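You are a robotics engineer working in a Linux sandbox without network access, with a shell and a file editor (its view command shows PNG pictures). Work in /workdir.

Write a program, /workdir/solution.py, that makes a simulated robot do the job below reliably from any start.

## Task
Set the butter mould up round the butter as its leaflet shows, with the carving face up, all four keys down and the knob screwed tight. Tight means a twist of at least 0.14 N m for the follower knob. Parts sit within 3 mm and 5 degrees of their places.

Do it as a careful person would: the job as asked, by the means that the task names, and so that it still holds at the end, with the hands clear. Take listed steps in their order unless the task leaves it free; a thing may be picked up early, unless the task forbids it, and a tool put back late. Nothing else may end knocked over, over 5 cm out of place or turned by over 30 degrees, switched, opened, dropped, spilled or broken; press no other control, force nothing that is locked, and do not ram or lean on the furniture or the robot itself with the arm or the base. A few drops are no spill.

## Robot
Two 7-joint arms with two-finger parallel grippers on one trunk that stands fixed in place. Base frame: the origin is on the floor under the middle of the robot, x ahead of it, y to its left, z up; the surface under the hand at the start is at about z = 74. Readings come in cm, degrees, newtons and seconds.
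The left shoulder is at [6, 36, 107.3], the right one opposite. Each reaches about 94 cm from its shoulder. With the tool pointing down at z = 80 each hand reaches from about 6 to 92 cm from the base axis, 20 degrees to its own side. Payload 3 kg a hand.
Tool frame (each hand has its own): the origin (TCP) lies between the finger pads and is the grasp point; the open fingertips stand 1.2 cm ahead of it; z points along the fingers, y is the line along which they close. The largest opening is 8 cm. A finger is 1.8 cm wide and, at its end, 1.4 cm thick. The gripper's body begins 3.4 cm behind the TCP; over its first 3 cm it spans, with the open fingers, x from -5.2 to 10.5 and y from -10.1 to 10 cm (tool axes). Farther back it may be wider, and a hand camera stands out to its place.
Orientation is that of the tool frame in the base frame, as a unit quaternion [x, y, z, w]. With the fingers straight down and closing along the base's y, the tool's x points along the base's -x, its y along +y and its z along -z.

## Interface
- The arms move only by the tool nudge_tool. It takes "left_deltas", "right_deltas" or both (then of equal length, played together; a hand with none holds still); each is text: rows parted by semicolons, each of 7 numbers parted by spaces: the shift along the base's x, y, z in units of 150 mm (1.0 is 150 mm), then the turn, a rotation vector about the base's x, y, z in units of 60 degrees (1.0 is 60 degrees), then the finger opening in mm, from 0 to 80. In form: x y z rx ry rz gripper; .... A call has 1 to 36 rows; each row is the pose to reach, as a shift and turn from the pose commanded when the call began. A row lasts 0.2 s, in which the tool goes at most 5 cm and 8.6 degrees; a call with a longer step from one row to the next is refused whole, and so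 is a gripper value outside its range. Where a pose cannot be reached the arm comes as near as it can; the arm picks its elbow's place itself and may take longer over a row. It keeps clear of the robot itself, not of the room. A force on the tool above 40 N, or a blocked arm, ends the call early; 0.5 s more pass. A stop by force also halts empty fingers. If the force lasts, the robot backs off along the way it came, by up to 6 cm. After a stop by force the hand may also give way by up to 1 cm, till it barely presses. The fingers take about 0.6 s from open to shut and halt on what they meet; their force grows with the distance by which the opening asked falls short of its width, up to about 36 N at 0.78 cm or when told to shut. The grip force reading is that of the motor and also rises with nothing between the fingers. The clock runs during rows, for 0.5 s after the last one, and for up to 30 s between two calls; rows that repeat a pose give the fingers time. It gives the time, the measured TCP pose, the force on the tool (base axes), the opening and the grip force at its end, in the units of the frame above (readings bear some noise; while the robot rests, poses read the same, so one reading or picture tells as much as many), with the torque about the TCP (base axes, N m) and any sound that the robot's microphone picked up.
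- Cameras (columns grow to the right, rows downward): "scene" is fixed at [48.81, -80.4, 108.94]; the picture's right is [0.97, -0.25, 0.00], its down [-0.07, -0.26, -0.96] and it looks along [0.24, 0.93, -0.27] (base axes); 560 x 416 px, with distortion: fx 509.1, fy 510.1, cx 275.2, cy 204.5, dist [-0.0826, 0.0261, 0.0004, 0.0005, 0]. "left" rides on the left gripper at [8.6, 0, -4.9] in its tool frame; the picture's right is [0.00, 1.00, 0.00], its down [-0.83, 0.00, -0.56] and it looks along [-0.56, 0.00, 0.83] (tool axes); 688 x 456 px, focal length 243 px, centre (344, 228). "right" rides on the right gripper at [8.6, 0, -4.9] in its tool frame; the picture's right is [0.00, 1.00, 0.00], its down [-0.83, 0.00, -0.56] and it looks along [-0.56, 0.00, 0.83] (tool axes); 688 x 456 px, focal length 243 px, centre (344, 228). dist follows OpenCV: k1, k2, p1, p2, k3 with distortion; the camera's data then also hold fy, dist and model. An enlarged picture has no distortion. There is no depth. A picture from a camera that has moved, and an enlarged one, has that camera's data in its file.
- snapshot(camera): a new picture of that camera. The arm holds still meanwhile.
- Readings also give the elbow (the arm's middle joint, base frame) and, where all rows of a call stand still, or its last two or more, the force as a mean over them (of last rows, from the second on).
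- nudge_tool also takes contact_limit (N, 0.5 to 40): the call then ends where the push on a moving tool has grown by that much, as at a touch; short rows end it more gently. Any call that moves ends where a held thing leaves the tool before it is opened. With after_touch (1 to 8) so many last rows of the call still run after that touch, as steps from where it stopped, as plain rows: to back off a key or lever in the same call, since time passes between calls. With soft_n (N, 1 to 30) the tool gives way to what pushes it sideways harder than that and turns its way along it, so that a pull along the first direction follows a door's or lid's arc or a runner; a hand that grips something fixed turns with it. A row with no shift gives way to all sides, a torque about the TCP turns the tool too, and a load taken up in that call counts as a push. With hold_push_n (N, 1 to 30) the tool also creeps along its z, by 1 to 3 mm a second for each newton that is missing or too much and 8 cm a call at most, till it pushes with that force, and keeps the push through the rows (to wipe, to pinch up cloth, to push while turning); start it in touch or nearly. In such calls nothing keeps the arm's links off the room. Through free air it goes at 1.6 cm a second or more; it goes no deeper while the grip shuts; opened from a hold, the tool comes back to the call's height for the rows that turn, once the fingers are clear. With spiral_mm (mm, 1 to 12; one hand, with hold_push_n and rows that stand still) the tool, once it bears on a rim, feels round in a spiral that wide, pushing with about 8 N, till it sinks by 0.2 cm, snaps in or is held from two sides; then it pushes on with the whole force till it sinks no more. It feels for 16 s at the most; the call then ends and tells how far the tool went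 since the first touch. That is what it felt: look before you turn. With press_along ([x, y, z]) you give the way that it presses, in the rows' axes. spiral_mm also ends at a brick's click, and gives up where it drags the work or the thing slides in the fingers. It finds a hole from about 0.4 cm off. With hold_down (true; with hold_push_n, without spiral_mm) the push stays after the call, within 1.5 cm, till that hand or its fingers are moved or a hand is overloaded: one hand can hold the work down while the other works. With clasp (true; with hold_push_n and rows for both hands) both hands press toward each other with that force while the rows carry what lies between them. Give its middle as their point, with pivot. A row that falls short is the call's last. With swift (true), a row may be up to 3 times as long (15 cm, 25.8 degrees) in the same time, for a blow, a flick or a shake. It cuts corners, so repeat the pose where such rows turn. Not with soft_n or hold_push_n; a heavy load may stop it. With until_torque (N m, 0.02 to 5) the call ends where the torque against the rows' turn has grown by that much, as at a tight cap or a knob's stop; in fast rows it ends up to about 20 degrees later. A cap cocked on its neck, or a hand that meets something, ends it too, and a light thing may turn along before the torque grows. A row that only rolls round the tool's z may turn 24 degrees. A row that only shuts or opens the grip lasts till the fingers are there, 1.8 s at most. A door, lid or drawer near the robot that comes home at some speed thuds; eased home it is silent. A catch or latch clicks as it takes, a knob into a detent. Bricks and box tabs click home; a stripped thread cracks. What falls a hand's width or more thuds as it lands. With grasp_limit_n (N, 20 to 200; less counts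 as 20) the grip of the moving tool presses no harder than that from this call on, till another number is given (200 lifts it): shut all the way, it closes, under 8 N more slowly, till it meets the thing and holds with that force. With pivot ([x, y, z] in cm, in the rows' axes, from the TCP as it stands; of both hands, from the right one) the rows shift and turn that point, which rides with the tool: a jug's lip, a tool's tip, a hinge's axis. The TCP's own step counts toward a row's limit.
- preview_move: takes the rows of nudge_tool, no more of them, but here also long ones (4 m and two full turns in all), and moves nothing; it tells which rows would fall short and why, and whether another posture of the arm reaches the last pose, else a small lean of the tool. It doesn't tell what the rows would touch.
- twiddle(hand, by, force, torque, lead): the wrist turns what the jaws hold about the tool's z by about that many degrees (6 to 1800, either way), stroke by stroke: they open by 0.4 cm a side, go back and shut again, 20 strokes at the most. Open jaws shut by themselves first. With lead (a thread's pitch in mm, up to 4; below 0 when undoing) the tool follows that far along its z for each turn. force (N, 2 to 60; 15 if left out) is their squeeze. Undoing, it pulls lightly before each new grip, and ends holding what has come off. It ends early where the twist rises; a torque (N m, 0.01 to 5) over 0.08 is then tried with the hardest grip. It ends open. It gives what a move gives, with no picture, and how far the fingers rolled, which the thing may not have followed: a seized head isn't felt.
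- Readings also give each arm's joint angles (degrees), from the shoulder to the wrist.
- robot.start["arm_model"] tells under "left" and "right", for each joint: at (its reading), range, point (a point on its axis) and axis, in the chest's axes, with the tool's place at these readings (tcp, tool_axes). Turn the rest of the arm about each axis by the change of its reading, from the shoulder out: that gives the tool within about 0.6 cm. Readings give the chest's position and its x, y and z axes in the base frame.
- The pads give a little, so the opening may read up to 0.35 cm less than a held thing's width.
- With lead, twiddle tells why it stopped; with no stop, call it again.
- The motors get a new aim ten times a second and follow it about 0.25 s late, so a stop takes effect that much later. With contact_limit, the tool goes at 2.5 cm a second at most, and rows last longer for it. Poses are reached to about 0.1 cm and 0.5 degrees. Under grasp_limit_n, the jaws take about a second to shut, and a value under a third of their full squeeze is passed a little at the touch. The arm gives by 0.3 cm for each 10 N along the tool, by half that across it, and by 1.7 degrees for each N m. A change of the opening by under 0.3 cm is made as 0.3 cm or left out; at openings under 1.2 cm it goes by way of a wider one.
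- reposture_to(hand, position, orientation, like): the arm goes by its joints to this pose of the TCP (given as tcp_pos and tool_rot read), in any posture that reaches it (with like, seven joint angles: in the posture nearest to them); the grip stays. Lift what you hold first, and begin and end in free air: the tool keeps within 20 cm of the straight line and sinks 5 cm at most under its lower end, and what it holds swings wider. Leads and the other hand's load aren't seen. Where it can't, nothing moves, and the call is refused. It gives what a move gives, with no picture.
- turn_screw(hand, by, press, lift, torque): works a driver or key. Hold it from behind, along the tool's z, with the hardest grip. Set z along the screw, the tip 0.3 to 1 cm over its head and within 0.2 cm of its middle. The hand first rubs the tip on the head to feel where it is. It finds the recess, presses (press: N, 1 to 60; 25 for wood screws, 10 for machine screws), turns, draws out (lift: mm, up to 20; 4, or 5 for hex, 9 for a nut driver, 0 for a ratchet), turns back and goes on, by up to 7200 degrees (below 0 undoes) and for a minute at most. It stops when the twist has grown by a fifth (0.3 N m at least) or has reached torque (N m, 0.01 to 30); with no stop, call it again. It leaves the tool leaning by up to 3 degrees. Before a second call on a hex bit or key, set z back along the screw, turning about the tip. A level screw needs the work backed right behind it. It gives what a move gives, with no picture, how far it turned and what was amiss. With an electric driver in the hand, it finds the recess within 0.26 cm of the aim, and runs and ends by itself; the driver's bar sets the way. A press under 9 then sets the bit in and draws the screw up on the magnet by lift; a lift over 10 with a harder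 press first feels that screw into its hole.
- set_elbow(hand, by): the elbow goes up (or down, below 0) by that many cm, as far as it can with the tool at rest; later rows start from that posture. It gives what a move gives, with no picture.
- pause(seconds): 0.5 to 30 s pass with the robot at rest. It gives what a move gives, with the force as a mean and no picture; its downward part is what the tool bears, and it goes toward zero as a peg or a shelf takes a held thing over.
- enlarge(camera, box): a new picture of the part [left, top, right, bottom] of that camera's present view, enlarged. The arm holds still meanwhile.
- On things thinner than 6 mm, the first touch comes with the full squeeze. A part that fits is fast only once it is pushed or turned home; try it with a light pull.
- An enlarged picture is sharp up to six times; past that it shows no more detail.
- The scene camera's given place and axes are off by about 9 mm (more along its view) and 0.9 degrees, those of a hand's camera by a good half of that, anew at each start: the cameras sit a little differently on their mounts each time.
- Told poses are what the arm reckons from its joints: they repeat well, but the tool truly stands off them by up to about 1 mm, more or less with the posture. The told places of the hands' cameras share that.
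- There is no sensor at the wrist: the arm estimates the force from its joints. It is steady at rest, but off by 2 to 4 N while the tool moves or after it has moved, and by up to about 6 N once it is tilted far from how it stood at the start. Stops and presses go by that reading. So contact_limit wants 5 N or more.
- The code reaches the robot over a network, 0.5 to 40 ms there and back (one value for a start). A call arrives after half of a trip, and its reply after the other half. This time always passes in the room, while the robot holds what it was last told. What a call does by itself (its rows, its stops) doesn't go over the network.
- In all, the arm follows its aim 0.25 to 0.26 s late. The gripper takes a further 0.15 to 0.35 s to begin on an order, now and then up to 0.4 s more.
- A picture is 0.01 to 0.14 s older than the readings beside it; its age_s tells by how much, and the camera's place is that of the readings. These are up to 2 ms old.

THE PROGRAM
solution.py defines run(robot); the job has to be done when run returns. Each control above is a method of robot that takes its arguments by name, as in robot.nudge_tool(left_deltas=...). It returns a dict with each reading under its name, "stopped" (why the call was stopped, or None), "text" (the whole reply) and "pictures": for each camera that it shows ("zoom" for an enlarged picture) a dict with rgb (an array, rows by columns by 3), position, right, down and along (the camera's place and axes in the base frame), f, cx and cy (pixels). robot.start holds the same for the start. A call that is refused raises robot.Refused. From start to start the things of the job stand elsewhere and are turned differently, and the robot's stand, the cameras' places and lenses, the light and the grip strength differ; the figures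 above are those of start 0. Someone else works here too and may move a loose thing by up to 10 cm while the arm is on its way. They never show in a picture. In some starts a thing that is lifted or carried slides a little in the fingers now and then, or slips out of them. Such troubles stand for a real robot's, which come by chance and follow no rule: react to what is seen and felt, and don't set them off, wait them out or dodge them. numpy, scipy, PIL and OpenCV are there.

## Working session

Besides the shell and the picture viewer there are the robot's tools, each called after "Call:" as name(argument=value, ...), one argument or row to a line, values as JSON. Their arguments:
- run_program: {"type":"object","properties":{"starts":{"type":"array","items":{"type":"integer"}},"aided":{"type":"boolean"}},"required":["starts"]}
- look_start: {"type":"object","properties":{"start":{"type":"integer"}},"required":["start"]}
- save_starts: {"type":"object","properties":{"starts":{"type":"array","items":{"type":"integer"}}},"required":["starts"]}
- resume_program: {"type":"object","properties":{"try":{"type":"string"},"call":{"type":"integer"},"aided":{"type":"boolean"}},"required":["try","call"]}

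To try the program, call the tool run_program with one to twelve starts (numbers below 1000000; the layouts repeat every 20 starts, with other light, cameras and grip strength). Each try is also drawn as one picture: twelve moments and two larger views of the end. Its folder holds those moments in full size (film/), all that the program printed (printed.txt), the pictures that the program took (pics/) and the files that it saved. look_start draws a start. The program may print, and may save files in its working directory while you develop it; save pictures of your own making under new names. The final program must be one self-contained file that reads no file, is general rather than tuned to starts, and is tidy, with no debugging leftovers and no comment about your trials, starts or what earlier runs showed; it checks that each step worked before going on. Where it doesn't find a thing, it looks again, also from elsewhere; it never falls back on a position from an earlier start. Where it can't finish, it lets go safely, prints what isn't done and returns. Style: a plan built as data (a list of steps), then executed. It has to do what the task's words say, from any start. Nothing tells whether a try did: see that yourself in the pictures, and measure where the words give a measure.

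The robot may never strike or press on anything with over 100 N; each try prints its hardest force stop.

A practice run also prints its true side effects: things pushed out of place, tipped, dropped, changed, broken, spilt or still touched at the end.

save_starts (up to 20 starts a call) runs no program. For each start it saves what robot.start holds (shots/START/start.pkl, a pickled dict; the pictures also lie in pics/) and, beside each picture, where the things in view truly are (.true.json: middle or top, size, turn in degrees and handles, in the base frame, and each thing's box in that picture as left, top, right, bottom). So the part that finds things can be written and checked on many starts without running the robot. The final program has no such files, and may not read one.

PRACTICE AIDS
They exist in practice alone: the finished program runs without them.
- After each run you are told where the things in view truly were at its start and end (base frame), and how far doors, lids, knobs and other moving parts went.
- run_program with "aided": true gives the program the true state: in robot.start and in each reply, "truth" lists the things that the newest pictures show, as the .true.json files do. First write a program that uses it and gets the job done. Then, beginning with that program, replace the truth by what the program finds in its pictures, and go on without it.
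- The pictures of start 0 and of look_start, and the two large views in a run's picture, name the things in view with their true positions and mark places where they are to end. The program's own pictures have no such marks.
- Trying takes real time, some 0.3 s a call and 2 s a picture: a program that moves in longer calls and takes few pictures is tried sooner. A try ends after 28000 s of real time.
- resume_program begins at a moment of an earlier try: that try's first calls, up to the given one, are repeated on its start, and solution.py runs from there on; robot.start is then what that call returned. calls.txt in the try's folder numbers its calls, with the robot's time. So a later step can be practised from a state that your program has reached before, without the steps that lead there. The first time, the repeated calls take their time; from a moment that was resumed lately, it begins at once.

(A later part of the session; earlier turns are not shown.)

```bash
cd /workdir; cat src/g_job.py src/h_run.py
```

```text
# ---------------------------------------------------------------- the job

# The stations through which each part goes home, as shifts from its place; y counts outward.
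STATIONS = {"end": [(0, 0, 4.0), (0, 0, 1.5), (0, 0, -0.12)],
            "plate": [(0, 0, 9.0), (0, 0, 7.2), (0, 0, 0.8), (0, 0, -0.08)],
            "butter": [(0, 0, 7.5), (0, 0, 1.0), (0, 0, 0)],
            "side": [(0, 4.8, 8.0), (0, 4.8, 1.0), (0, 4.2, 0.08), (0, -0.1, 0.08)],
            "key": [(0, 1.0, 6.0), (0, 0, 3.3), (0, 0, -0.15)],
            "follower": [(0, 0, 4.0), (0, 0, 1.8), (0, 0, -0.05)],
            "knob": [(0, 0, 3.3), (0, 0, 1.4), (0, 0, 0.2)]}
LET_GO_WITHIN = {"key": 2.0, "butter": 0.4}
COVERED_BY = {"plate": ("butter", 0), "butter": ("follower", 0)}
REACH = 78.5
PART_PRESS_N, SOLE_PRESS_N = 9, 12
KNOB_TORQUE_NM = 0.22


class Job(Bench):
    def __init__(self, robot):
        super().__init__(robot)
        self.robot, self.fitted, self.done = robot, {}, set()
        self.strength, self.out_of_grasp, self.blocked = 30.0, collections.Counter(), []

    @property
    def sole(self):
        return self.all("sole")[0]

    def target(self, kind, number):
        place = PLACES[kind][number]
        stations = [np.multiply(shift, (1, np.sign(place[1, 3]), 1)) for shift in STATIONS[kind]]
        base = {"knob": ("follower", 0), "key": ("end", number // 2)}.get(kind)
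        if base:
            return Target(self.fitted[base], inv(PLACES[base[0]][base[1]]) @ place, stations)
        return Target(self.sole, place, stations)

    # ------------------------------------------------ the sole

    def overreach(self, T):
        """How far the farthest place on a sole at T lies beyond easy reach of the hand that serves it."""
        left, right = self.hands
        spots = [(left, p) for p in apply(T, np.r_[corners(7.9, 4.9, 0), corners(0, 8.5, 0)])] + [(right, T[:3, 3])]
        return max(size((p - hand.shoulder)[:2]) for hand, p in spots) - REACH

    def free_slide(self, obstacles):
        """The shortest slide of the sole into reach that keeps it off the obstacles, or None."""
        sole, options = self.sole, []
        room = min(0.6, clearance(bodies([sole]), obstacles) - 0.1)
        for direction in circle(1, 0, 72):
            slides = [d * direction for d in np.arange(1.0, 32.0)]
            ends = [i for i, slide in enumerate(slides) if self.overreach(shifted(sole.T, slide)) < -0.7]
            if ends:
                gaps = [clearance([(sole.shape, shifted(sole.T, slide))], obstacles, 4.0) for slide in slides[ends[0]::-2]]
                if min(gaps) > room:
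                    options.append((ends[0] - 2 * gaps[0], slides[ends[0]]))
        return min(options, key=lambda option: option[0])[1] if options else None

    def slide(self, hand, thing, tool, by, force):
        """Sets the fingertips on a thing and slides it, pressing it down with that force."""
        hand.feel(backed(tool, 1.0))
        hand.feel(shifted(tool, -0.6 * Z), limit=5, pace=0.3)
        hand.follow([hand.aim] * 4 + hand.route((shifted(hand.aim, by),), 0.4), hold_push_n=force, press_along=[0, 0, -1])
        thing.move_to(shifted(thing.T, (hand.tool - tool)[:3, 3] * [1, 1, 0]))
        hand.aim = hand.tool
        hand.go(backed(hand.aim, APPROACH), pace=1.0)

    def sole_presses(self, slide):
        """Yields a hand, its opening, a pose in the sole's frame that sets the fingertips in the recess, and how far to slide.

        Spread fingers keep the sole from turning. Shut ones can lean, and so reach farther, but only for a first stretch.
        """
        sole, way = self.sole, unit(slide @ self.sole.T[:3, :3])
        heading = np.degrees(np.arctan2(way[1], way[0]))
        spread = [(5.0, rot(Z, yaw) @ DOWN @ rot(Y, pitch), slide) for pitch in (0, -15, 15) for yaw in (90, -90)]
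        shut = [(0.0, rot(np.cross(Z, way), lean) @ rot(Z, heading + yaw) @ DOWN, min(length, size(slide)) * unit(slide))
                for lean in (12, 20, 26, 32, 38) for length in (9, 5) for yaw in (90, -90, 180)]
        for (opening, R, by), hand in itertools.product(spread + shut, sorted(self.hands, key=lambda h: size(sole.p - h.shoulder))):
            spot = way / np.abs(way[:2] / (6.3 - 0.4 * opening, 1.9)).max() + 2.55 * Z
            tips = np.vstack([apply(T, shape.corners) for shape, T in fingers(pose(R=R), opening)])
            press = pose(spot - tips[tips[:, 2] < tips[:, 2].min() + 0.01].mean(0), R)
            tool = sole.T @ press
            if (all(hand.reaches(T) and has_room(T, opening, bodies(self.besides(sole) + sole.riders), 0.2)
                    for T in (tool, shifted(tool, 10 * Z), shifted(tool, by), backed(shifted(tool, by), APPROACH)))
                    and clearance(gripper(tool, opening)[2:], bodies([sole])) > 0.6):
                yield hand, opening, press, by

    def bring_sole_near(self):
        """Slides the sole over the table until all its places are in reach."""
        sole = self.sole
        for _ in range(6):
            if self.overreach(sole.T) < 0.5:
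                return
            slide = self.free_slide(bodies(self.besides(sole)))
            if slide is None:
                slide = self.free_slide(bodies([t for t in self.besides(sole) if t.kind in FITTINGS]))
            if slide is None:
                raise Trouble("the sole is out of reach and hemmed in")
            hand, opening, press, by = next(self.sole_presses(slide), [None] * 4)
            if hand is None:
                raise Trouble("the sole is out of reach")
            hand.opening = opening
            self.travel(hand, shifted(sole.T @ press, 10 * Z))
            if self.confirm(self.view(hand), sole):
                self.slide(hand, sole, sole.T @ press, by, SOLE_PRESS_N)
                hand.go(shifted(hand.aim, 8 * Z))
                if settle([self.view(hand)], sole, self.things) > SURE:
                    continue
            self.relocate(sole)
        raise Trouble("the sole does not slide into reach")

    # ------------------------------------------------ picking up

    def choose_pick(self, part, target):
        """A hand and a grasp: one that fits the part if there is any, and none that has been blocked twice."""
        obstacles = bodies(self.besides(part))
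        if part.kind == "knob":
            level = square_to(np.cross(Z, part.T[:3, 2]) + 0.05 * part.T[:3, 0], part.T[:3, 2])
            part.T = pose(part.p, np.c_[level, np.cross(part.T[:3, 2], level), part.T[:3, 2]])
        fitting, others = list(grasps(part.kind, True)), list(grasps(part.kind, False))
        options = [picks(self.hands, part, obstacles, fitting, lambda hand, grasp: target.turned_for(hand, part, grasp, obstacles)),
                   picks(self.hands, part, obstacles, others, lambda hand, grasp: handover(hand, grasp, self.other(hand), part, target, obstacles)),
                   picks(self.hands, part, obstacles, fitting + others, lambda hand, grasp: True)]
        if tilt_of(part.T) < 30 and part.kind in ("plate", "butter", "follower"):
            del options[1]
        for hand, grasp in itertools.chain(*options):
            if sum(is_near(grasp.tool(part.T), T, 3.0, 25) for T in self.blocked) < 2:
                return hand, grasp
        return None, None

    def draw_nearer(self, part):
        """Hooks the fingertips behind a part that is hard to reach and slides it in; returns whether that could be tried."""
        for hand, opening, tools in hooks(self.hands, part, self.besides(part)):
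            hand.opening, expected = opening, part.centre
            self.travel(hand, backed(tools[0], APPROACH + 2))
            if self.confirm(self.view(hand, part), part):
                tools = [shifted(T, (part.centre - expected) * [1, 1, 0]) for T in tools]
                if hand.reach_in(tools[0]):
                    hand.feel(*tools[1:], pace=0.3)
                    part.T = shifted(part.T, (hand.tool - tools[0])[:3, 3] * [1, 1, 0.5])
                    hand.feel(shifted(hand.aim, 0.8 * unit((tools[0] - tools[-1])[:3, 3] * [1, 1, 0])))
                hand.feel(backed(hand.aim, APPROACH))
            return True
        return False

    def drag(self, part):
        """Presses on a part that cannot be grasped and slides it to where it has room; returns whether that could be tried."""
        for hand, tool, by in drags(self.hands, part, self.besides(part)):
            beneath = [t for t in self.things if t.kind in ("rack", "sole") and clearance(bodies([part]), bodies([t])) < 0.3]
            hand.opening = 0.0
            self.travel(hand, backed(tool, APPROACH))
            self.slide(hand, part, tool, by, PART_PRESS_N)
            for thing in beneath:
                self.examine(thing)
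            return True
        return False

    def come_over(self, part, target):
        """Brings a hand to just short of the part, looking at it on the way; returns the hand and its grasp.

        A part that lies awkwardly is slid to a better place, unless another of its kind can be tried first.
        """
        views = [] if self.carrier(part) else self.examine(part)
        for attempt in range(8):
            hand, grasp = self.choose_pick(part, target)
            self.out_of_grasp[part] += not grasp
            awkward = part.kind == "butter" and grasp.roll if grasp else self.out_of_grasp[self.next_part(part.kind)]
            if awkward and not self.carrier(part) and (self.draw_nearer if part.kind == "butter" else self.drag)(part):
                views = self.examine(part)
                continue
            if not grasp:
                raise Trouble(f"the {part.kind} lies where no hand can take it")
            hand.opening, planned = grasp.opening, grasp.tool(part.T)
            self.travel(hand, shifted(backed(planned, APPROACH), 7 * Z))
            if self.confirm(self.view(hand, part), part, views):
                if hand.feel(backed(grasp.tool(part.T), APPROACH)):
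                    self.blocked.append(planned)
                    raise Trouble(f"something is in the way to the {part.kind}")
                if self.confirm(self.view(hand, part), part, views):
                    if (is_near(grasp.tool(part.T), planned, 0.12, 1.5) or hand.reaches(grasp.tool(part.T), -0.3)
                            and opening_for(grasp, part.T, part, bodies(self.besides(part)), 0.0)):
                        return hand, grasp
                    continue
            if attempt > 1 and self.carrier(part):
                self.loosen(part)
                views = self.examine(part)
            else:
                views = self.relocate(part)
        raise Trouble(f"no grasp on the {part.kind} holds up")

    def close_on(self, hand, part, grasp):
        """Goes in, shuts the fingers and checks that the part is between them."""
        tool = grasp.tool(part.T)
        if not hand.reach_in(backed(tool, 2.5), tool):
            self.blocked.append(tool)
            raise Trouble(f"the fingers met something at the {part.kind}")
        if part.kind == "butter":
            hand.grip_gently(grasp.width, self.strength)
            if grasp.width > 5:
                part.shape = butter_shape(min(grasp.width, hand.gap + 0.1 + hand.grip_force / 40))
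        elif grasp.roll:
            hand.grip(0, grasp_limit_n=20)
        else:
            hand.grip(0, grasp_limit_n=200)
            self.strength = hand.grip_force
        if not grasp.width - (0.9 if part.kind == "butter" else 0.45) < hand.gap < max(grasp.width, grasp.span) + 0.25:
            raise Trouble(f"the fingers missed the {part.kind}")
        self.loosen(part)
        hand.held, hand.hold, hand.width = part, inv(hand.tool) @ part.T, grasp.width

    def pick(self, part, target):
        hand, grasp = self.come_over(part, target)
        self.close_on(hand, part, grasp)
        drawn_out = shifted(hand.aim, target.way_out(part))
        if hand.feel(drawn_out, shifted(drawn_out, 2.0 * Z), limit=18):
            raise Trouble(f"the {part.kind} does not come free")
        if grasp.roll and part.kind != "butter":
            hand.grip(0, grasp_limit_n=200)
        hand.go(shifted(hand.aim, 6.0 * Z), pace=2.0)
        slanted = hand.gap > grasp.width + 0.05 or not grasp.roll
        self.measure_hold(hand, self.view(hand, part), [inv(grasp.T)] + [hand.hold] * slanted)
        return hand

    def measure_hold(self, hand, view, guesses=()):
        """Sees how the part lies in the fingers, which it may have slid in or left.

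        The less a fit moves it, the more that fit is favoured. A key shows so few edges that it is first held nearly still.
        """
        if hand.has_lost_hold:
            raise Trouble(f"the {hand.held.kind} has slipped out")
        part, others, tool = Thing(hand.held.kind, hand.held.T), self.besides(hand.held), hand.tool
        if part.kind == "butter" and hand.width > 5:
            part.shape = butter_shape(hand.gap + hand.grip_force / 100)
        if part.shape.weights[view.edge_points(part, others)].sum() < 25:
            return
        guesses = list(guesses) or [hand.hold]
        slid = [pose((x, 0, z), rot(Y, pitch)) @ guesses[0]
                for pitch in (0, -15, 15, -30, 30) for x, z in ((0, 0.8), (-0.8, 0), (0.8, 0))]
        still = (0.05, 0.15, 0.05), (1.5, 0.7, 2.0)
        loose = (0.05 if part.kind == "side" else 0.4, 0.15, 0.4), (8.0 if part.kind == "butter" else 1.5, 6.0, 2.0)
        trials = [(guesses, still, FINE[1:], 0.075), (guesses, loose, FINE, 0.0), (slid, loose, COARSE[1:], -0.2)]
        merit, T = -np.inf, None
        for holds, spreads, tolerances, favour in trials[part.kind != "key":]:
            for hold in holds:
                if merit < 1 + favour:
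                    part.T = tool @ hold
                    support = fit([view], {part: Prior(part.T, *spreads, tool[:3, :3])}, others, tolerances)[part]
                    merit, T = max((merit, T), (share_found(support) + favour, part.T), key=lambda result: result[0])
        if merit < 0.33:
            raise Trouble(f"the {part.kind} cannot be made out in the fingers")
        hand.held.T, hand.hold = T, inv(tool) @ T

    def pass_on(self, giver, target):
        """Hands the part over, so that the other hand holds it as it has to be fitted; returns that hand, or None."""
        part, taker = giver.held, self.other(giver)
        given = Grasp(inv(giver.hold), giver.width, 0)
        plan = handover(giver, given, taker, part, target, bodies(self.besides(part)))
        if not plan:
            return None
        taken, meeting = plan
        self.travel(giver, meeting @ given.T)
        taker.opening = taken.opening
        self.cross(taker, backed(taken.tool(part.T), 10))
        self.measure_hold(giver, self.view(giver, part))
        if taker.feel(backed(taken.tool(part.T), APPROACH)) or not self.confirm(self.view(taker, part), part):
            raise Trouble(f"the {part.kind} is not where the {taker.name} hand expects it")
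        giver.hold = inv(giver.tool) @ part.T
        self.close_on(taker, part, taken)
        giver.held = None
        giver.grip(giver.width + 1.0)
        giver.feel(backed(giver.aim, 4.0))
        giver.go(backed(giver.aim, 10.0))
        self.park(giver)
        self.measure_hold(taker, self.view(taker, part), [inv(taken.T)])
        return taker

    def put_down(self, hand):
        """Lays the held part on a free spot of the table."""
        spot = spot_for(hand, hand.held, hand.hold, bodies(self.besides(hand.held)))
        if spot is None:
            raise Trouble(f"there is no room to lay the {hand.held.kind} down")
        tool = spot @ inv(hand.hold)
        self.travel(hand, shifted(tool, 1.5 * Z))
        hand.feel(shifted(tool, -0.3 * Z), limit=5, pace=0.15)
        self.let_go(hand)

    # ------------------------------------------------ fitting

    def measure(self, hand):
        """Sees the held part and the mould in one picture, where enough of them shows."""
        view = self.view(hand, hand.held) if hand.held.shape.radius < 4 else self.view(hand)
        self.measure_hold(hand, view)
        in_sight = sum(t.shape.weights[view.edge_points(t, self.things)].sum() for t in [self.sole] + self.sole.riders) > 100
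        if in_sight and not self.confirm(view, self.sole):
            raise Trouble("the mould is not where it was")

    def advance(self, hand, target, here, there):
        """Takes the held part to the next station; where it lands on a rim it is drawn back and tried a little aside."""
        inward = unit(there - here)
        across = np.cross(X, inward)
        gently = dict(limit=6 if hand.held.kind in ("butter", "knob") else 9, pace=0.25 if there is target.stations[-1] else 0.5)
        near_enough = LET_GO_WITHIN.get(hand.held.kind, 0.16) if there is target.stations[-1] else 0.4
        for aside in (0 * X, 0 * X, 0.12 * across, -0.12 * across, 0.12 * X, -0.12 * X):
            hand.feel(*[target.pose(shift + aside) @ inv(hand.hold) for shift in (here, there)], **gently)
            self.measure(hand)
            reached = apply(inv(target.base.T), hand.held.p) - target.place[:3, 3]
            if min(there @ inward, 0) - reached @ inward < near_enough:
                return
            hand.feel(target.pose(here) @ inv(hand.hold), limit=15)
            self.measure(hand)
        raise Trouble(f"the {hand.held.kind} does not go home")

    def go_through(self, hand, target, stations):
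        """Takes the held part from station to station, correcting at each; in trouble it is drawn back to the last one."""
        for here, there in zip(stations, stations[1:]):
            try:
                self.advance(hand, target, here, there)
            except Trouble:
                if not hand.has_lost_hold:
                    hand.feel(target.pose(target.stations[-2] if there is target.stations[-1] else here) @ inv(hand.hold), limit=15)
                raise

    def bring_in(self, part, target, stations):
        """Fetches the part and takes it through the stations; returns the hand and the target as it suits the hand."""
        hand, turned = self.take(part, target)
        self.travel(hand, turned.pose(stations[0]) @ inv(hand.hold))
        self.measure(hand)
        self.go_through(hand, turned, stations)
        return hand, turned

    def screw_down(self, hand, target):
        """Sets the knob on the follower's stud and turns it until the twist has risen to that of a tight knob."""
        hand.feel(*[target.pose(shift) @ inv(hand.hold) for shift in target.stations[-2:]], limit=5, pace=0.12)
        hand.held, lean = None, lean_and_yaw(hand.aim)[0]
        on_head = apply(target.pose(), (0, 0, 3.45))
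        for _ in range(12):
            reply = self.robot.twiddle(hand=hand.name, by=450, force=20, torque=KNOB_TORQUE_NM, lead=1.3)
            stopped = hand.take_in(reply)["stopped"]
            hand.aim, hand.opening = hand.tool, hand.gap
            if stopped and "torque asked for" in stopped:
                return
            hand.feel(tool_at(on_head, lean_and_yaw(hand.aim)[1], lean))
        raise Trouble("the knob does not come tight")

    def let_go(self, hand):
        hand.held = None
        hand.grip(max(hand.opening, hand.width + 0.9))
        hand.feel(backed(hand.aim, 2.5))
        hand.go(shifted(hand.aim, 4.0 * Z))

    def press_down(self, part, home):
        """Pushes a part that may stand too high with the shut fingertips; returns how high above home it is then felt."""
        free_hands = [hand for hand in self.hands if not hand.held]
        for hand, tool in presses(free_hands, part.copy_at(home), bodies(self.besides(part))):
            hand.opening = 0.0
            self.travel(hand, shifted(tool, 3.5 * Z))
            hand.feel(shifted(tool, -0.4 * Z), limit=PART_PRESS_N, pace=0.3)
            height = (hand.tool - tool)[2, 3]
            hand.go(shifted(hand.aim, 4.0 * Z))
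            hand.grip(4.0)
            return height
        return 0.0

    def misfit(self, views, part, target, start=None):
        """How far a part is seen to lie from its place; a turn, or edges that are missing, count as a distance."""
        goal = target.pose()
        part.T = goal if start is None else start
        support = fit(views, {part: Prior(part.T, (0.3, 0.3, 0.005 if part.kind == "butter" else 0.3), 2.0)}, self.things)[part]
        middle = size(part.centre - apply(goal, part.shape.centre))
        return max(middle, 0.06 * size(step_between(goal, part.T)[3:]), 0.6 - 0.7 * share_found(support))

    def take(self, part, target):
        """Gets the part into a hand that can fit it; returns that hand and the target as it suits the hand."""
        for hand in self.hands:
            if hand.held and hand.held is not part:
                self.put_down(hand)
        hand = next((hand for hand in self.hands if hand.held), None)
        for _ in range(5):
            hand = hand or self.pick(part, target)
            turned = target.turned_for(hand, part, Grasp(inv(hand.hold), hand.width, 0), bodies(self.besides(part)), -0.2)
            if turned and hand.hold[2, 2] < (-0.99 if part.kind == "knob" else -0.7):
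                return hand, turned
            hand = self.pass_on(hand, target) or self.put_down(hand)
        raise Trouble(f"the {part.kind} cannot be brought to its place")

    def fit_part(self, kind, number):
        part, target = self.next_part(kind), self.target(kind, number)
        for allowed in (0.17, 0.22, 0.27) if kind == "butter" else (0.27,):
            hand, turned = self.bring_in(part, target, target.stations[:-1] if kind == "knob" else target.stations)
            if kind == "knob":
                self.screw_down(hand, turned)
            self.let_go(hand)
            if kind == "key" and (part.T - target.pose())[2, 3] > 0.4 and self.press_down(part, target.pose()) > 0.45:
                break
            view = self.view(hand, part)
            self.confirm(view, self.sole)
            if self.misfit([view], part, target) < allowed or self.misfit(self.examine(self.sole), part, target) < allowed:
                return self.count_as_fitted(part, number)
        raise Trouble(f"the {kind} is not in its place")

    def hang_on_tenons(self, kind, number):
        """Stands a side on the sole with the tenons half through its slots."""
        side, target = self.next_part(kind), self.target(kind, number)
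        hand, _ = self.bring_in(side, target, target.stations[:-1] + [target.midway])
        self.let_go(hand)
        side.T = turned_like(side.T, target.pose())
        self.sole.carry(side, shifted(target.place, target.midway * Y))

    def slide_home(self, kind, number):
        """Slides a side home by its top edge, so that the inner finger passes over the butter."""
        side, target = self.next_part(kind), self.target(kind, number)
        self.done.discard(("hang_on_tenons", kind, number))
        self.misfit(self.examine(self.sole), side, target, side.T)
        for allowed in (0.15, 0.2, 0.27):
            self.sole.carry(side, inv(self.sole.T) @ side.T)
            options = [(hand, grasp) for grasp in top_edge_grasps() for hand in self.hands
                       if all(hand.reaches(grasp.tool(T)) for T in (side.T, shifted(side.T, 8 * Z), target.pose()))]
            if not options:
                raise Trouble("the side is out of reach")
            hand, grasp = options[0]
            hand.opening = grasp.width + 1.2
            self.travel(hand, backed(grasp.tool(side.T), 4.0))
            if not self.confirm(self.view(hand), side):
                raise Trouble("the side does not stand on its tenons")
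            self.close_on(hand, side, grasp)
            self.go_through(hand, target, [target.midway, target.stations[-1]])
            self.let_go(hand)
            self.sole.carry(side, target.place)
            if self.misfit(self.examine(self.sole), side, target, side.T) < allowed:
                self.done.add(("hang_on_tenons", kind, number))
                return self.count_as_fitted(side, number)
        raise Trouble("the side is not in its place")

    def count_as_fitted(self, part, number):
        self.sole.carry(part, PLACES[part.kind][number])
        self.fitted[part.kind, number] = part

    def next_part(self, kind):
        """A part of that kind that is not fitted yet: one that has left the rack first, unless no hand could take it."""
        spare = [t for t in self.all(kind) if t not in self.fitted.values()]
        return min(spare, key=lambda t: (t not in self.sole.riders, self.out_of_grasp[t], self.carrier(t) is not None))

    # ------------------------------------------------ checking and recovering

    def seems_off(self, views, kind, number, allowed):
        part, target = self.fitted[kind, number], Target(self.sole, PLACES[kind][number], [])
        twin = part.copy_at(target.pose())
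        in_sight = sum(twin.shape.weights[view.edge_points(twin, self.besides(part))].sum() for view in views) > 50
        before, off = part.T, in_sight and self.misfit(views, part, target) > allowed
        part.T = before
        return off

    def is_keyed(self, part):
        keys = [key for key in self.all("key") if key.p[2] > TABLE + 4.5]
        return part.kind in ("end", "side") and clearance(bodies(keys), bodies([part]), 1.0) < 0.5

    def inspect(self):
        """Looks the mould over, and presses down walls and keys that seem off their places.

        Returns the parts that are still off, seen from other sides. They have to be fitted again, unless a key holds them.
        """
        views = self.examine(self.sole)
        suspects = [place for place in self.fitted if COVERED_BY.get(place[0]) not in self.fitted and self.seems_off(views, *place, 0.3)]
        for kind, number in suspects:
            if kind in ("end", "side", "key"):
                self.press_down(self.fitted[kind, number], self.sole.T @ PLACES[kind][number])
        views = self.examine(self.sole, (45, 135)) if suspects else views
        amiss = {place: self.fitted[place] for place in suspects if self.seems_off(views, *place, 0.4)}
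        for place, part in amiss.items():
            if not self.is_keyed(part):
                self.loosen(self.fitted.pop(place))
                self.done = {step for step in self.done if step[1:] != place}
        return list(amiss.values())

    def check_mould(self):
        amiss = self.inspect()
        if amiss:
            raise Trouble("off its place: " + ", ".join(part.kind for part in amiss))

    def withdraw(self, hand):
        """Brings a hand out of whatever it was at and up to its parking place."""
        if hand.held and hand.has_lost_hold:
            lost, hand.held = hand.held, None
            lost.T = resting(lost.shape, lost.T[:3, :3], np.r_[lost.centre[:2], TABLE])
        hand.aim = hand.tool
        if not hand.held and not hand.is_parked:
            hand.grip(max(hand.opening, min(hand.gap + 1.1, 8.0)) if hand.opening < hand.gap else hand.opening)
            hand.feel(backed(hand.aim, 3.0), limit=15)
        try:
            self.park(hand)
        except Trouble:
            hand.feel(shifted(hand.aim, 6.0 * Z), limit=15)
            hand.unwind()

    def recover(self):
        for hand in sorted(self.hands, key=lambda hand: hand.held is not None):
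            self.withdraw(hand)
        if ("survey",) in self.done:
            self.inspect()
            if self.overreach(self.sole.T) > 0.5 and ("plate", 0) not in self.fitted:
                self.done.discard(("bring_sole_near",))

    def stand_clear(self):
        """Lays down whatever is still held, and parks both hands."""
        for hand in self.hands:
            with contextlib.suppress(Trouble, self.robot.Refused):
                self.withdraw(hand)
        for hand in self.hands:
            with contextlib.suppress(Trouble, self.robot.Refused):
                if hand.held:
                    self.put_down(hand)
                    self.park(hand)


PLAN = [("survey",), ("bring_sole_near",),
        ("fit_part", "end", 0), ("fit_part", "end", 1),
        ("fit_part", "plate", 0),
        ("fit_part", "butter", 0),
        ("hang_on_tenons", "side", 0), ("slide_home", "side", 0),
        ("hang_on_tenons", "side", 1), ("slide_home", "side", 1),
        ("fit_part", "key", 0), ("fit_part", "key", 1), ("fit_part", "key", 2), ("fit_part", "key", 3),
        ("fit_part", "follower", 0),
        ("fit_part", "knob", 0),
        ("check_mould",)]
ATTEMPTS = 7


def words_for(step):
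    return " ".join(str(word) for word in step).replace("_", " ")


def run(robot):
    """Always does the first step of the plan that is not done, so that a step that came undone is taken up again."""
    job, attempts, troubled = Job(robot), collections.Counter(), False
    while (left := [step for step in PLAN if step not in job.done]) and attempts[left[0]] < ATTEMPTS:
        step = left[0]
        try:
            if troubled:
                job.recover()
                troubled = False
            else:
                attempts[step] += 1
                getattr(job, step[0])(*step[1:])
                job.done.add(step)
        except (Trouble, robot.Refused) as trouble:
            print(f"{words_for(step)}: {trouble}")
            attempts[step] += troubled
            troubled = True
    job.stand_clear()
    print("Not done: " + "; ".join(map(words_for, left)) if left else "The mould is set up.")
```

```bash
cd /workdir; cat dev/hooks.py; for r in runs/074_start188 runs/074_start202 runs/074_start212 runs/074_start213 runs/074_start204; do echo $r; grep closings $r/log.txt | cut -c1-900; done
```

```text
# ======== dev hooks
import pickle, time, functools, traceback, copy
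np.set_printoptions(precision=2,suppress=True,linewidth=200)
KIND={'mould sole':'sole','mould end':'end','mould side':'side','mould key':'key','carved print plate':'plate','butter block':'butter','mould follower':'follower','follower knob':'knob','mould rack':'rack','mould parts board':'board','mould leaflet':'leaflet'}
_f=open('log.txt','w'); _p=open('log.pkl','wb'); G={'job':None,'n':0,'depth':0,'calls':0,'truth':None,'view':None}
def log(*a): print(' '*G['depth'],*a,file=_f,flush=True)
def fmt(a):
    if isinstance(a,Thing): return '%s@%s/%.0f/t%.0f'%(a.kind,a.centre,yaw_of(a.T),tilt_of(a.T))
    if isinstance(a,Hand): return a.name
    if isinstance(a,Grasp): return 'G(p%s z%s y%s w%.1f r%d o%s)'%(a.T[:3,3],a.T[:3,2],a.T[:3,1],a.width,a.roll,a.opening)
    if isinstance(a,View): return 'v%d'%a.n
    if isinstance(a,(float,np.floating)): return '%.2f'%a
    if isinstance(a,np.ndarray): return str(a[:3,3] if a.shape==(4,4) else a)
    if isinstance(a,(list,tuple)): return '['+','.join(map(fmt,a[:3]))+']'
    if isinstance(a,(str,int,bool,np.bool_)) or a is None: return str(a)
    return '.'
def trace(cls,name,pre=False,post=None):
    f=getattr(cls,name)
    @functools.wraps(f)
    def g(self,*a,**k):
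        if pre: log('>',name,*map(fmt,a),'call',G['calls'],'t',G['job'].hands[0].readings['t']); G['depth']+=1
        t0=time.process_time()
        try: r=f(self,*a,**k)
        except Trouble as e:
            if not getattr(e,'seen',0): log('!!',name,e); e.seen=1
            raise
        finally: G['depth']-=pre
        dt=time.process_time()-t0
        if post: log(name,post(self,a,r),'(%.0fs)'%dt if dt>3 else '')
        return r
    setattr(cls,name,g)
def vs_truth(t):
    c=[np.array(x['centre']) for x in (G['truth'] or []) if KIND.get(x['name'])==t.kind]
    return 'true%+s'%(min(c,key=lambda q:size(q-t.centre))-t.centre) if c else ''
_fit=fit
def fit(views,priors,others=(),*a,**k):
    before={t:t.T for t in priors}; r=_fit(views,priors,others,*a,**k); G['support']=r; G['step']={t:step_between(before[t],t.T) for t in priors}; return r
def sup(): return ' '.join('%s %.0f/%.0f'%(t.kind[:3],*s) for t,s in G['support'].items() if s[1]>0)
def flush_view():
    if G['view']:
        d=G['view']; d['after']=[(t.kind,t.T) for t in G['job'].things]; pickle.dump(d,_p); _p.flush(); G['view']=None
_view=Hand.view
def view(self,other,points=None):
    flush_view(); aim=self.aim; v=_view(self,other,points); G['aimerr']=step_between(aim,self.aim); v.n=G['n']; G['n']+=1
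    G['view']=dict(tag=v.n,hand=self.name,told=v.told,f=v.f,middle=v.middle,rgb=cv2.imencode('.png',v.rgb)[1],tool=self.tool,gap=self.gap,otool=other.tool,ogap=other.gap,mount=self.mount.error.copy(),before=[(t.kind,t.T) for t in G['job'].things],truth=G['truth'],held=self.held and G['job'].things.index(self.held))
    return v
Hand.view=view
_take=Hand.take_in
def take_in(self,reply):
    if not reply: return _take(self,reply)
    flush_view(); r=_take(self,reply); n=self.name
    extra=[l.replace('the force on the tool changed by as much as was asked','touch').split('; the commanded')[0][:200] for l in r['text'].split('\n') if not l.startswith(('left_','right_','t:','chest','left joints','right joints','stops so far','fingers rolled','strokes'))]
    extra=[e for e in extra if not e.startswith('stops')]
    if extra or G.get('verbose'): log('   *',n,self.tool[:3,3],'F',r[n+'_ft_force'],'gap',self.gap,r[n+'_grip_force'],extra)
    return r
Hand.take_in=take_in
class Spy:
    def __init__(s,r): s.r=r; s.start=r.start; s.Refused=r.Refused
    def __getattr__(s,name):
        def call(**k):
            G['calls']+=1; G['last']=name; r=getattr(s.r,name)(**k)
            if r.get('truth'): G['truth']=r['truth']
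            return r
        return call
_init=Job.__init__
def init(self,robot): G['job']=self; _init(self,robot)
Job.__init__=init
for n in("hang_on_tenons","slide_home","fit_part","survey","bring_sole_near","relocate","draw_nearer","drag","pass_on","put_down","screw_down","recover","inspect","stand_clear"):
    if hasattr(Job,n): trace(Job,n,True)
trace(Job,'best_in',post=lambda s,a,r:'%s %.2f %s'%(a[1].kind,r[0],fmt(r[1])))
trace(Job,'calibrate',post=lambda s,a,r:'%s %s %s'%(a[0].name,a[0].mount.error,sup()))
trace(Job,'confirm',post=lambda s,a,r:'%s %s %s step%s %s %s'%(fmt(a[0]),r,fmt(a[1]),list(G['step'].values())[0],sup(),vs_truth(a[1])))
trace(Job,'measure_hold',post=lambda s,a,r:'%s tcp%s lean%s %s %s'%(fmt(a[1]),inv(a[0].hold)[:3,3],inv(a[0].hold)[:3,2],sup(),vs_truth(a[0].held)))
_bring=Job.target
def target(s,k,n): G['target']=_bring(s,k,n); return G['target']
Job.target=target
def off(s,part):
    t=G['target']; return step_between(t.place,turned_like(inv(t.base.T)@part.T,t.place))
trace(Job,'measure',post=lambda s,a,r:'off%s F%s ae%s'%(off(s,a[0].held),a[0].force,G['aimerr'][:3]))
trace(Job,'choose_pick',post=lambda s,a,r:'%s %s J%s'%(fmt(a[0]),fmt(r),r[0] and np.array(r[0].posture(r[1].tool(a[0].T)))))
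trace(Job,'examine',post=lambda s,a,r:'%s %s %s %s'%(fmt(r),fmt(a[0]),sup(),vs_truth(a[0])))
trace(Job,"press_down",True,post=lambda s,a,r:fmt(r))
trace(Job,'free_slide',post=lambda s,a,r:fmt(r))
trace(Job,'misfit',post=lambda s,a,r:'%s %.2f %s %s %s'%(fmt(a[0]),r,list(G['step'].values())[0],sup(),vs_truth(a[1])))
_gg=Hand.grip_gently; _sq=Hand.squeeze
def sq(s,o):
    F=_sq(s,o); G['soft'].append('%.2f>%.2f/%.1f'%(o,s.gap,np.mean(F))); return F
Hand.squeeze=sq
def gg(s,w,st):
    G['soft']=[]
    try: _gg(s,w,st)
    finally:
        a=G['soft']; G['soft']=None
        log('closings %.0fN n%d'%(st,len(a)),*a[::-1])
Hand.grip_gently=gg
_grip=Hand.grip
def grip(s,o,**k):
    _grip(s,o,**k)
    if G.get('soft') is None: log('grip %s %.2f gap %.2f N %.1f'%(s.name,s.opening,s.gap,s.grip_force))
Hand.grip=grip
#trace(Hand,'grip',post=lambda s,a,r:'%s %.2f gap %.2f N %.1f'%(s.name,s.opening,s.gap,s.readings[s.name+'_grip_force']))
_run=run
def run(robot):
    try: _run(Spy(robot))
    except Exception as e:
        log(traceback.format_exc()); print('EXC',repr(e)[:200])
    flush_view(); log('end, calls',G['calls'],'cpu %.0f'%time.process_time())
runs/074_start188
  closings 42N n31 4.95>4.81/4.0 4.97>5.01/0.1 4.99>5.01/0.2 4.99>5.01/2.0 5.01>4.98/0.3 5.03>5.07/0.1 5.05>5.07/0.1 5.07>5.08/0.1 5.09>5.08/0.1 5.11>5.12/0.0 5.11>5.13/1.6 5.11>5.10/1.2 5.13>5.16/0.1 5.14>5.14/2.6 5.16>5.19/0.0 5.18>5.21/0.0 5.20>5.19/0.5 5.22>5.19/0.2 5.24>5.28/0.0 5.26>5.29/0.1 5.28>5.29/0.1 5.30>5.29/0.0 5.32>5.29/0.0 5.34>5.29/0.1 5.36>5.40/0.7 5.38>5.42/0.6 5.40>5.40/0.1 5.42>5.40/0.1 5.42>5.40/1.4 5.44>5.47/0.2 5.46>5.47/0.0
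runs/074_start202
  closings 36N n39 5.13>5.02/4.2 5.13>5.12/2.8 5.15>5.12/0.6 5.15>5.21/2.7 5.15>5.12/2.4 5.16>5.15/1.1 5.16>5.12/1.4 5.16>5.18/2.5 5.17>5.12/1.9 5.17>5.15/2.3 5.17>5.18/1.3 5.19>5.21/0.5 5.20>5.18/2.8 5.20>5.21/1.4 5.20>5.18/2.7 5.20>5.21/1.5 5.21>5.18/0.9 5.23>5.24/0.1 5.25>5.21/0.4 5.27>5.27/0.0 5.29>5.24/0.0 5.31>5.24/0.1 5.33>5.24/0.0 5.35>5.33/0.0 5.35>5.33/2.8 5.35>5.36/3.0 5.36>5.39/2.4 5.36>5.39/2.5 5.36>5.30/0.9 5.37>5.36/2.5 5.37>5.39/1.9 5.39>5.42/0.1 5.39>5.36/2.7 5.39>5.39/1.2 5.40>5.36/2.5 5.42>5.39/0.1 5.44>5.39/0.3 5.44>5.39/1.7 5.46>5.42/0.1
runs/074_start212
  closings 43N n27 5.09>4.97/3.7 5.10>5.11/1.3 5.10>5.08/1.5 5.10>5.15/1.3 5.12>5.15/0.7 5.14>5.15/0.1 5.15>5.15/0.8 5.15>5.15/1.6 5.17>5.22/0.1 5.19>5.22/0.0 5.21>5.22/0.1 5.23>5.22/0.1 5.25>5.22/0.0 5.27>5.22/0.0 5.29>5.26/0.1 5.31>5.36/0.0 5.33>5.36/0.2 5.35>5.36/0.0 5.35>5.36/2.1 5.37>5.44/0.0 5.39>5.40/0.1 5.39>5.40/0.9 5.40>5.40/1.7 5.40>5.40/1.8 5.42>5.47/0.1 5.44>5.47/0.0 5.46>5.47/0.1
runs/074_start213
  closings 42N n29 5.12>4.98/4.1 5.12>5.15/2.1 5.13>5.12/1.5 5.15>5.18/0.3 5.17>5.18/0.0 5.19>5.18/0.3 5.19>5.18/1.6 5.19>5.18/0.8 5.21>5.25/0.0 5.23>5.25/0.0 5.25>5.25/0.2 5.27>5.31/0.1 5.29>5.31/0.1 5.31>5.31/0.0 5.32>5.31/2.3 5.34>5.38/0.7 5.34>5.35/2.0 5.34>5.38/2.2 5.35>5.38/1.9 5.37>5.41/0.4 5.39>5.41/0.7 5.39>5.21/3.6 5.39>5.45/1.3 5.39>5.41/2.2 5.41>5.45/0.4 5.42>5.45/1.4 5.42>5.41/2.0 5.44>5.48/0.3 5.46>5.48/0.7
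runs/074_start204
  closings 37N n15 5.33>5.19/3.7 5.34>5.31/2.3 5.34>5.34/0.9 5.34>5.31/2.4 5.35>5.34/1.4 5.35>5.34/1.8 5.35>5.37/1.9 5.35>5.40/1.5 5.37>5.37/0.6 5.38>5.40/2.2 5.40>5.40/0.6 5.40>5.37/2.4 5.42>5.40/0.1 5.44>5.40/0.1 5.46>5.40/0.7
```

```bash
cd /workdir; ls runs/074_start188; cat runs/074_start188/calls.txt | head -5; grep -n "butter" runs/074_start188/log.txt | cut -c1-220 | head -60
```

```text
calls.txt
film
film.png
log.pkl
log.txt
pics
printed.txt
solution.py
1 1.9 s nudge_tool
2 3.4 s nudge_tool
3 3.5 s snapshot
4 3.5 s snapshot
5 23.7 s nudge_tool
8:  best_in butter 0.90 butter@[ 78.83 -28.72  77.41]/94/t1 (14s)
72: > fit_part butter 0 call 101 t 219.3
73:  examine [v34,v35] butter@[ 78.85 -28.7   77.43]/94/t0 but 150/172 true[-0.05  0.1  -0.03] 
74:  choose_pick butter@[ 78.85 -28.7   77.43]/94/t0 [right,G(p[0.  0.  2.3] z[ 0.  0. -1.] y[0. 1. 0.] w5.4 r0 o8.0)] J[ 65.07   0.05  47.21 -88.51] 
75:  confirm v36 True butter@[ 78.85 -28.7   77.43]/94/t0 step[ 0.    0.    0.01 -0.08  0.   -0.  ] but 224/257 true[-0.05  0.1  -0.03] 
76:  confirm v37 True butter@[ 78.85 -28.69  77.44]/94/t0 step[ 0.    0.01  0.01  0.07 -0.07 -0.02] but 227/257 true[-0.05  0.09 -0.04] 
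```

```bash
cd /workdir; sed -n 72,100p runs/074_start188/log.txt | cut -c1-200
```

```text
 > fit_part butter 0 call 101 t 219.3
  examine [v34,v35] butter@[ 78.85 -28.7   77.43]/94/t0 but 150/172 true[-0.05  0.1  -0.03] 
  choose_pick butter@[ 78.85 -28.7   77.43]/94/t0 [right,G(p[0.  0.  2.3] z[ 0.  0. -1.] y[0. 1. 0.] w5.4 r0 o8.0)] J[ 65.07   0.05  47.21 -88.51] 
  confirm v36 True butter@[ 78.85 -28.7   77.43]/94/t0 step[ 0.    0.    0.01 -0.08  0.   -0.  ] but 224/257 true[-0.05  0.1  -0.03] 
  confirm v37 True butter@[ 78.85 -28.69  77.44]/94/t0 step[ 0.    0.01  0.01  0.07 -0.07 -0.02] but 227/257 true[-0.05  0.09 -0.04] 
  closings 42N n31 4.95>4.81/4.0 4.97>5.01/0.1 4.99>5.01/0.2 4.99>5.01/2.0 5.01>4.98/0.3 5.03>5.07/0.1 5.05>5.07/0.1 5.07>5.08/0.1 5.09>5.08/0.1 5.11>5.12/0.0 5.11>5.13/1.6 5.11>5.10/1.2 5.13>5.16/0.1
  measure_hold v38 tcp[-0.12  0.02  2.48] lean[ 0. -0. -1.] but 57/63 true[-0.06  0.05 -0.04] 
  measure_hold v39 tcp[-0.12  0.02  2.63] lean[ 0. -0. -1.] but 62/66 true[-0.1   0.07  0.02] 
  confirm v39 True sole@[63.17 -2.71 75.45]/93/t0 step[ 0.03  0.01 -0.   -0.01 -0.   -0.12] sol 16/20 end 105/143 pla 23/25 true[-0.07  0.11 -0.05] 
  measure off[ 0.03 -0.03  7.43 -0.14  0.1  -0.22] F[-0.1  0.6 -2.7] ae[0.05 0.05 0.07] 
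  measure_hold v40 tcp[-0.13  0.02  2.67] lean[ 0.   -0.01 -1.  ] but 44/46 true[-0.05 -0.01 -0.04] (4s)
  measure off[0.01 0.05 0.89 0.52 0.14 0.23] F[ 0.5  0.2 -2.9] ae[-0.03  0.   -0.07] (5s)
  measure_hold v41 tcp[-0.14  0.03  2.67] lean[ 0.   -0.01 -1.  ] but 40/42 true[-0.08  0.01 -0.04] (3s)
  measure off[ 0.    0.01  0.09  0.42 -0.31 -0.26] F[-0.2  0.8 -1.8] ae[ 0.01 -0.01  0.1 ] (3s)
  grip right 6.30 gap 6.31 N 0.0
  confirm v42 True sole@[63.18 -2.74 75.42]/93/t0 step[ 0.01 -0.03 -0.03  0.03  0.01  0.15] sol 53/62 end 105/140 end 105/113 pla 2/2 true[-0.08  0.14 -0.02] 
  misfit [v42] 0.05 [ 0.03 -0.03 -0.   -0.02  0.16 -0.34] but 65/69 true[-0.12  0.07 -0.02] 
 > hang_on_tenons side 0 call 254 t 460.6
  choose_pick side@[72.22 25.57 77.99]/-92/t0 [left,G(p[0.   0.   5.55] z[ 0.  0. -1.] y[0. 1. 0.] w1.4 r0 o4.0)] J[ 58.57   0.1   39.91 -83.39] 
  confirm v43 True side@[72.16 25.6  77.97]/-92/t0 step[-0.05  0.   -0.02 -0.07 -0.    0.04] rac 53/56 sid 89/92 sid 121/145 key 50/62 key 50/60 key 48/61 key 48/61 true[0.04 0.   0.03] 
  confirm v44 True side@[72.17 25.54 77.95]/-92/t0 step[-0.   -0.03 -0.02 -0.02  0.01 -0.06] rac 36/38 sid 82/87 sid 60/75 key 55/63 key 54/62 key 48/58 true[0.03 0.06 0.05] 
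  grip left 0.00 gap 1.38 N 41.8
  measure_hold v45 tcp[0.01 0.01 5.61] lean[ 0. -0. -1.] sid 52/56 true[0.07 0.06 0.01] 
  measure_hold v46 tcp[0.01 0.01 5.6 ] lean[ 0. -0. -1.] sid 51/60 true[0.02 0.01 0.06] 
  confirm v46 True sole@[63.03 -2.7  75.45]/93/t0 step[-0.15  0.04  0.03 -0.02 -0.06 -0.06] sol 44/58 end 138/171 end 125/155 pla 50/56 but 70/77 true[ 0.07  0.1  -0.05] 
  measure off[-0.01 -4.95  7.98 -0.07 -0.18  0.03] F[ 0.6  0.1 -0.3] ae[-0.02  0.02  0.01] 
  measure_hold v47 tcp[0.01 0.01 5.61] lean[ 0.   -0.01 -1.  ] sid 55/58 true[-0.02  0.08  0.05] 
  confirm v47 True sole@[63.06 -2.65 75.44]/93/t0 step[ 0.03  0.04 -0.01 -0.01  0.02  0.01] sol 13/25 end 86/107 end 76/92 pla 34/53 but 60/64 true[ 0.04  0.05 -0.04] 
  measure off[-0.   -4.85  0.91 -0.08 -0.26  0.02] F[ 0.1  0.1 -1. ] ae[ 0.08  0.02 -0.09] 
```

```bash
cd /workdir; for r in runs/0[4-7]*; do if [ -f $r/log.txt ]; then grep -h closings $r/log.txt | awk -v r=${r#runs/} '{print r,$2,$3,$4}'; fi; done | awk '{printf "%s | ", $0} NR%4==0{print ""}' | tail -50
```

```text
053_start92 5.70>5.66/0.6 5.69>5.70/0.4 5.67>5.70/0.0 | 054_start89 5.40>5.40/0.3 5.36>5.38/2.3 5.33>5.22/3.2 | 054_start91 5.40>5.44/2.7 5.36>5.43/2.9 5.33>5.41/2.2 | 054_start94 5.40>5.42/0.3 5.36>5.38/2.0 5.33>5.32/2.2 | 
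054_start96 5.40>5.40/0.5 5.36>5.40/0.1 5.33>5.38/2.2 | 063_start100 27N n9 5.33>5.21/3.1 | 063_start101 34N n9 5.33>5.20/3.7 | 063_start103 29N n13 5.34>5.20/3.5 | 
063_start104 32N n8 5.35>5.22/3.4 | 063_start105 31N n12 5.31>5.21/3.8 | 063_start42 22N n2 5.03>5.12/3.0 | 064_start106 43N n9 5.33>5.18/4.2 | 
064_start110 31N n9 5.33>5.21/3.5 | 064_start121 26N n10 5.35>5.23/3.4 | 065_start113 24N n1 5.18>5.21/3.7 | 065_start115 29N n2 5.46>5.36/3.5 | 
065_start115 29N n14 5.23>5.08/4.7 | 065_start115 29N n15 5.21>5.11/3.6 | 065_start117 39N n23 5.34>5.19/3.8 | 065_start118 30N n14 5.23>5.10/3.3 | 
065_start119 28N n13 5.32>5.23/3.1 | 065_start126 24N n2 5.03>5.17/4.5 | 065_start128 28N n11 5.35>5.22/3.1 | 065_start130 36N n41 5.27>5.18/4.4 | 
065_start141 26N n25 5.29>5.14/5.4 | 067_start146 35N n21 5.32>5.21/3.4 | 067_start148 32N n10 5.33>5.23/3.4 | 067_start150 36N n51 5.26>5.24/3.0 | 
067_start150 36N n24 5.29>5.19/4.2 | 067_start150 36N n20 5.18>5.16/3.5 | 067_start153 41N n55 5.11>4.98/4.0 | 067_start157 37N n21 5.32>5.18/4.0 | 
068_start160 27N n19 5.30>5.21/3.1 | 068_start162 41N n46 5.27>5.19/4.2 | 068_start165 24N n1 5.18>5.21/3.3 | 068_start167 42N n8 5.35>5.20/3.8 | 
068_start171 33N n2 5.46>5.33/3.4 | 068_start171 33N n1 5.46>5.33/3.7 | 068_start171 33N n1 5.46>5.33/3.6 | 068_start171 33N n1 4.26>4.31/3.4 | 
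068_start171 33N n1 4.26>4.37/3.3 | 068_start174 24N n1 5.18>4.88/16.0 | 069_start170 39N n19 5.34>5.19/3.5 | 069_start171 33N n10 5.31>5.21/3.8 | 
069_start173 36N n23 5.33>5.20/3.6 | 069_start175 22N n3 4.96>5.03/4.5 | 069_start176 35N n37 5.28>5.19/4.1 | 069_start178 38N n32 5.32>5.20/3.9 | 
070_start161 40N n22 5.33>5.18/3.8 | 070_start169 40N n31 5.32>5.19/4.1 | 070_start175 22N n3 4.96>5.07/3.7 | 070_start180 24N n5 4.90>4.84/3.2 | 
070_start182 32N n9 5.33>5.22/3.5 | 070_start183 32N n10 5.35>5.22/3.6 | 070_start187 35N n26 5.33>5.21/3.7 | 070_start194 21N n2 5.03>5.14/5.6 | 
071_start161 40N n17 5.34>5.22/3.6 | 071_start181 32N n8 5.34>5.15/5.0 | 071_start181 32N n9 5.33>5.23/3.8 | 071_start184 32N n14 5.35>5.24/3.5 | 
071_start185 43N n11 5.35>5.18/4.1 | 071_start186 29N n12 5.33>5.21/3.6 | 071_start188 42N n10 5.33>5.21/4.0 | 071_start190 28N n12 5.33>5.21/3.3 | 
073_start180 24N n32 5.20>5.10/3.0 | 073_start181 32N n11 5.33>5.23/3.4 | 073_start188 42N n25 5.13>4.99/4.3 | 073_start200 32N n11 5.35>5.21/3.5 | 
073_start203 43N n11 5.31>5.19/4.0 | 073_start206 41N n20 5.33>5.19/3.8 | 074_start188 42N n31 4.95>4.81/4.0 | 074_start202 36N n39 5.13>5.02/4.2 | 
074_start204 37N n15 5.33>5.19/3.7 | 074_start205 34N n11 5.33>5.20/3.8 | 074_start207 29N n9 5.35>5.23/3.3 | 074_start209 30N n9 5.35>5.21/3.3 | 
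074_start211 29N n9 5.35>5.22/3.1 | 074_start212 43N n27 5.09>4.97/3.7 | 074_start213 42N n29 5.12>4.98/4.1 | 074_start215 31N n8 5.35>5.21/3.3 | 
```

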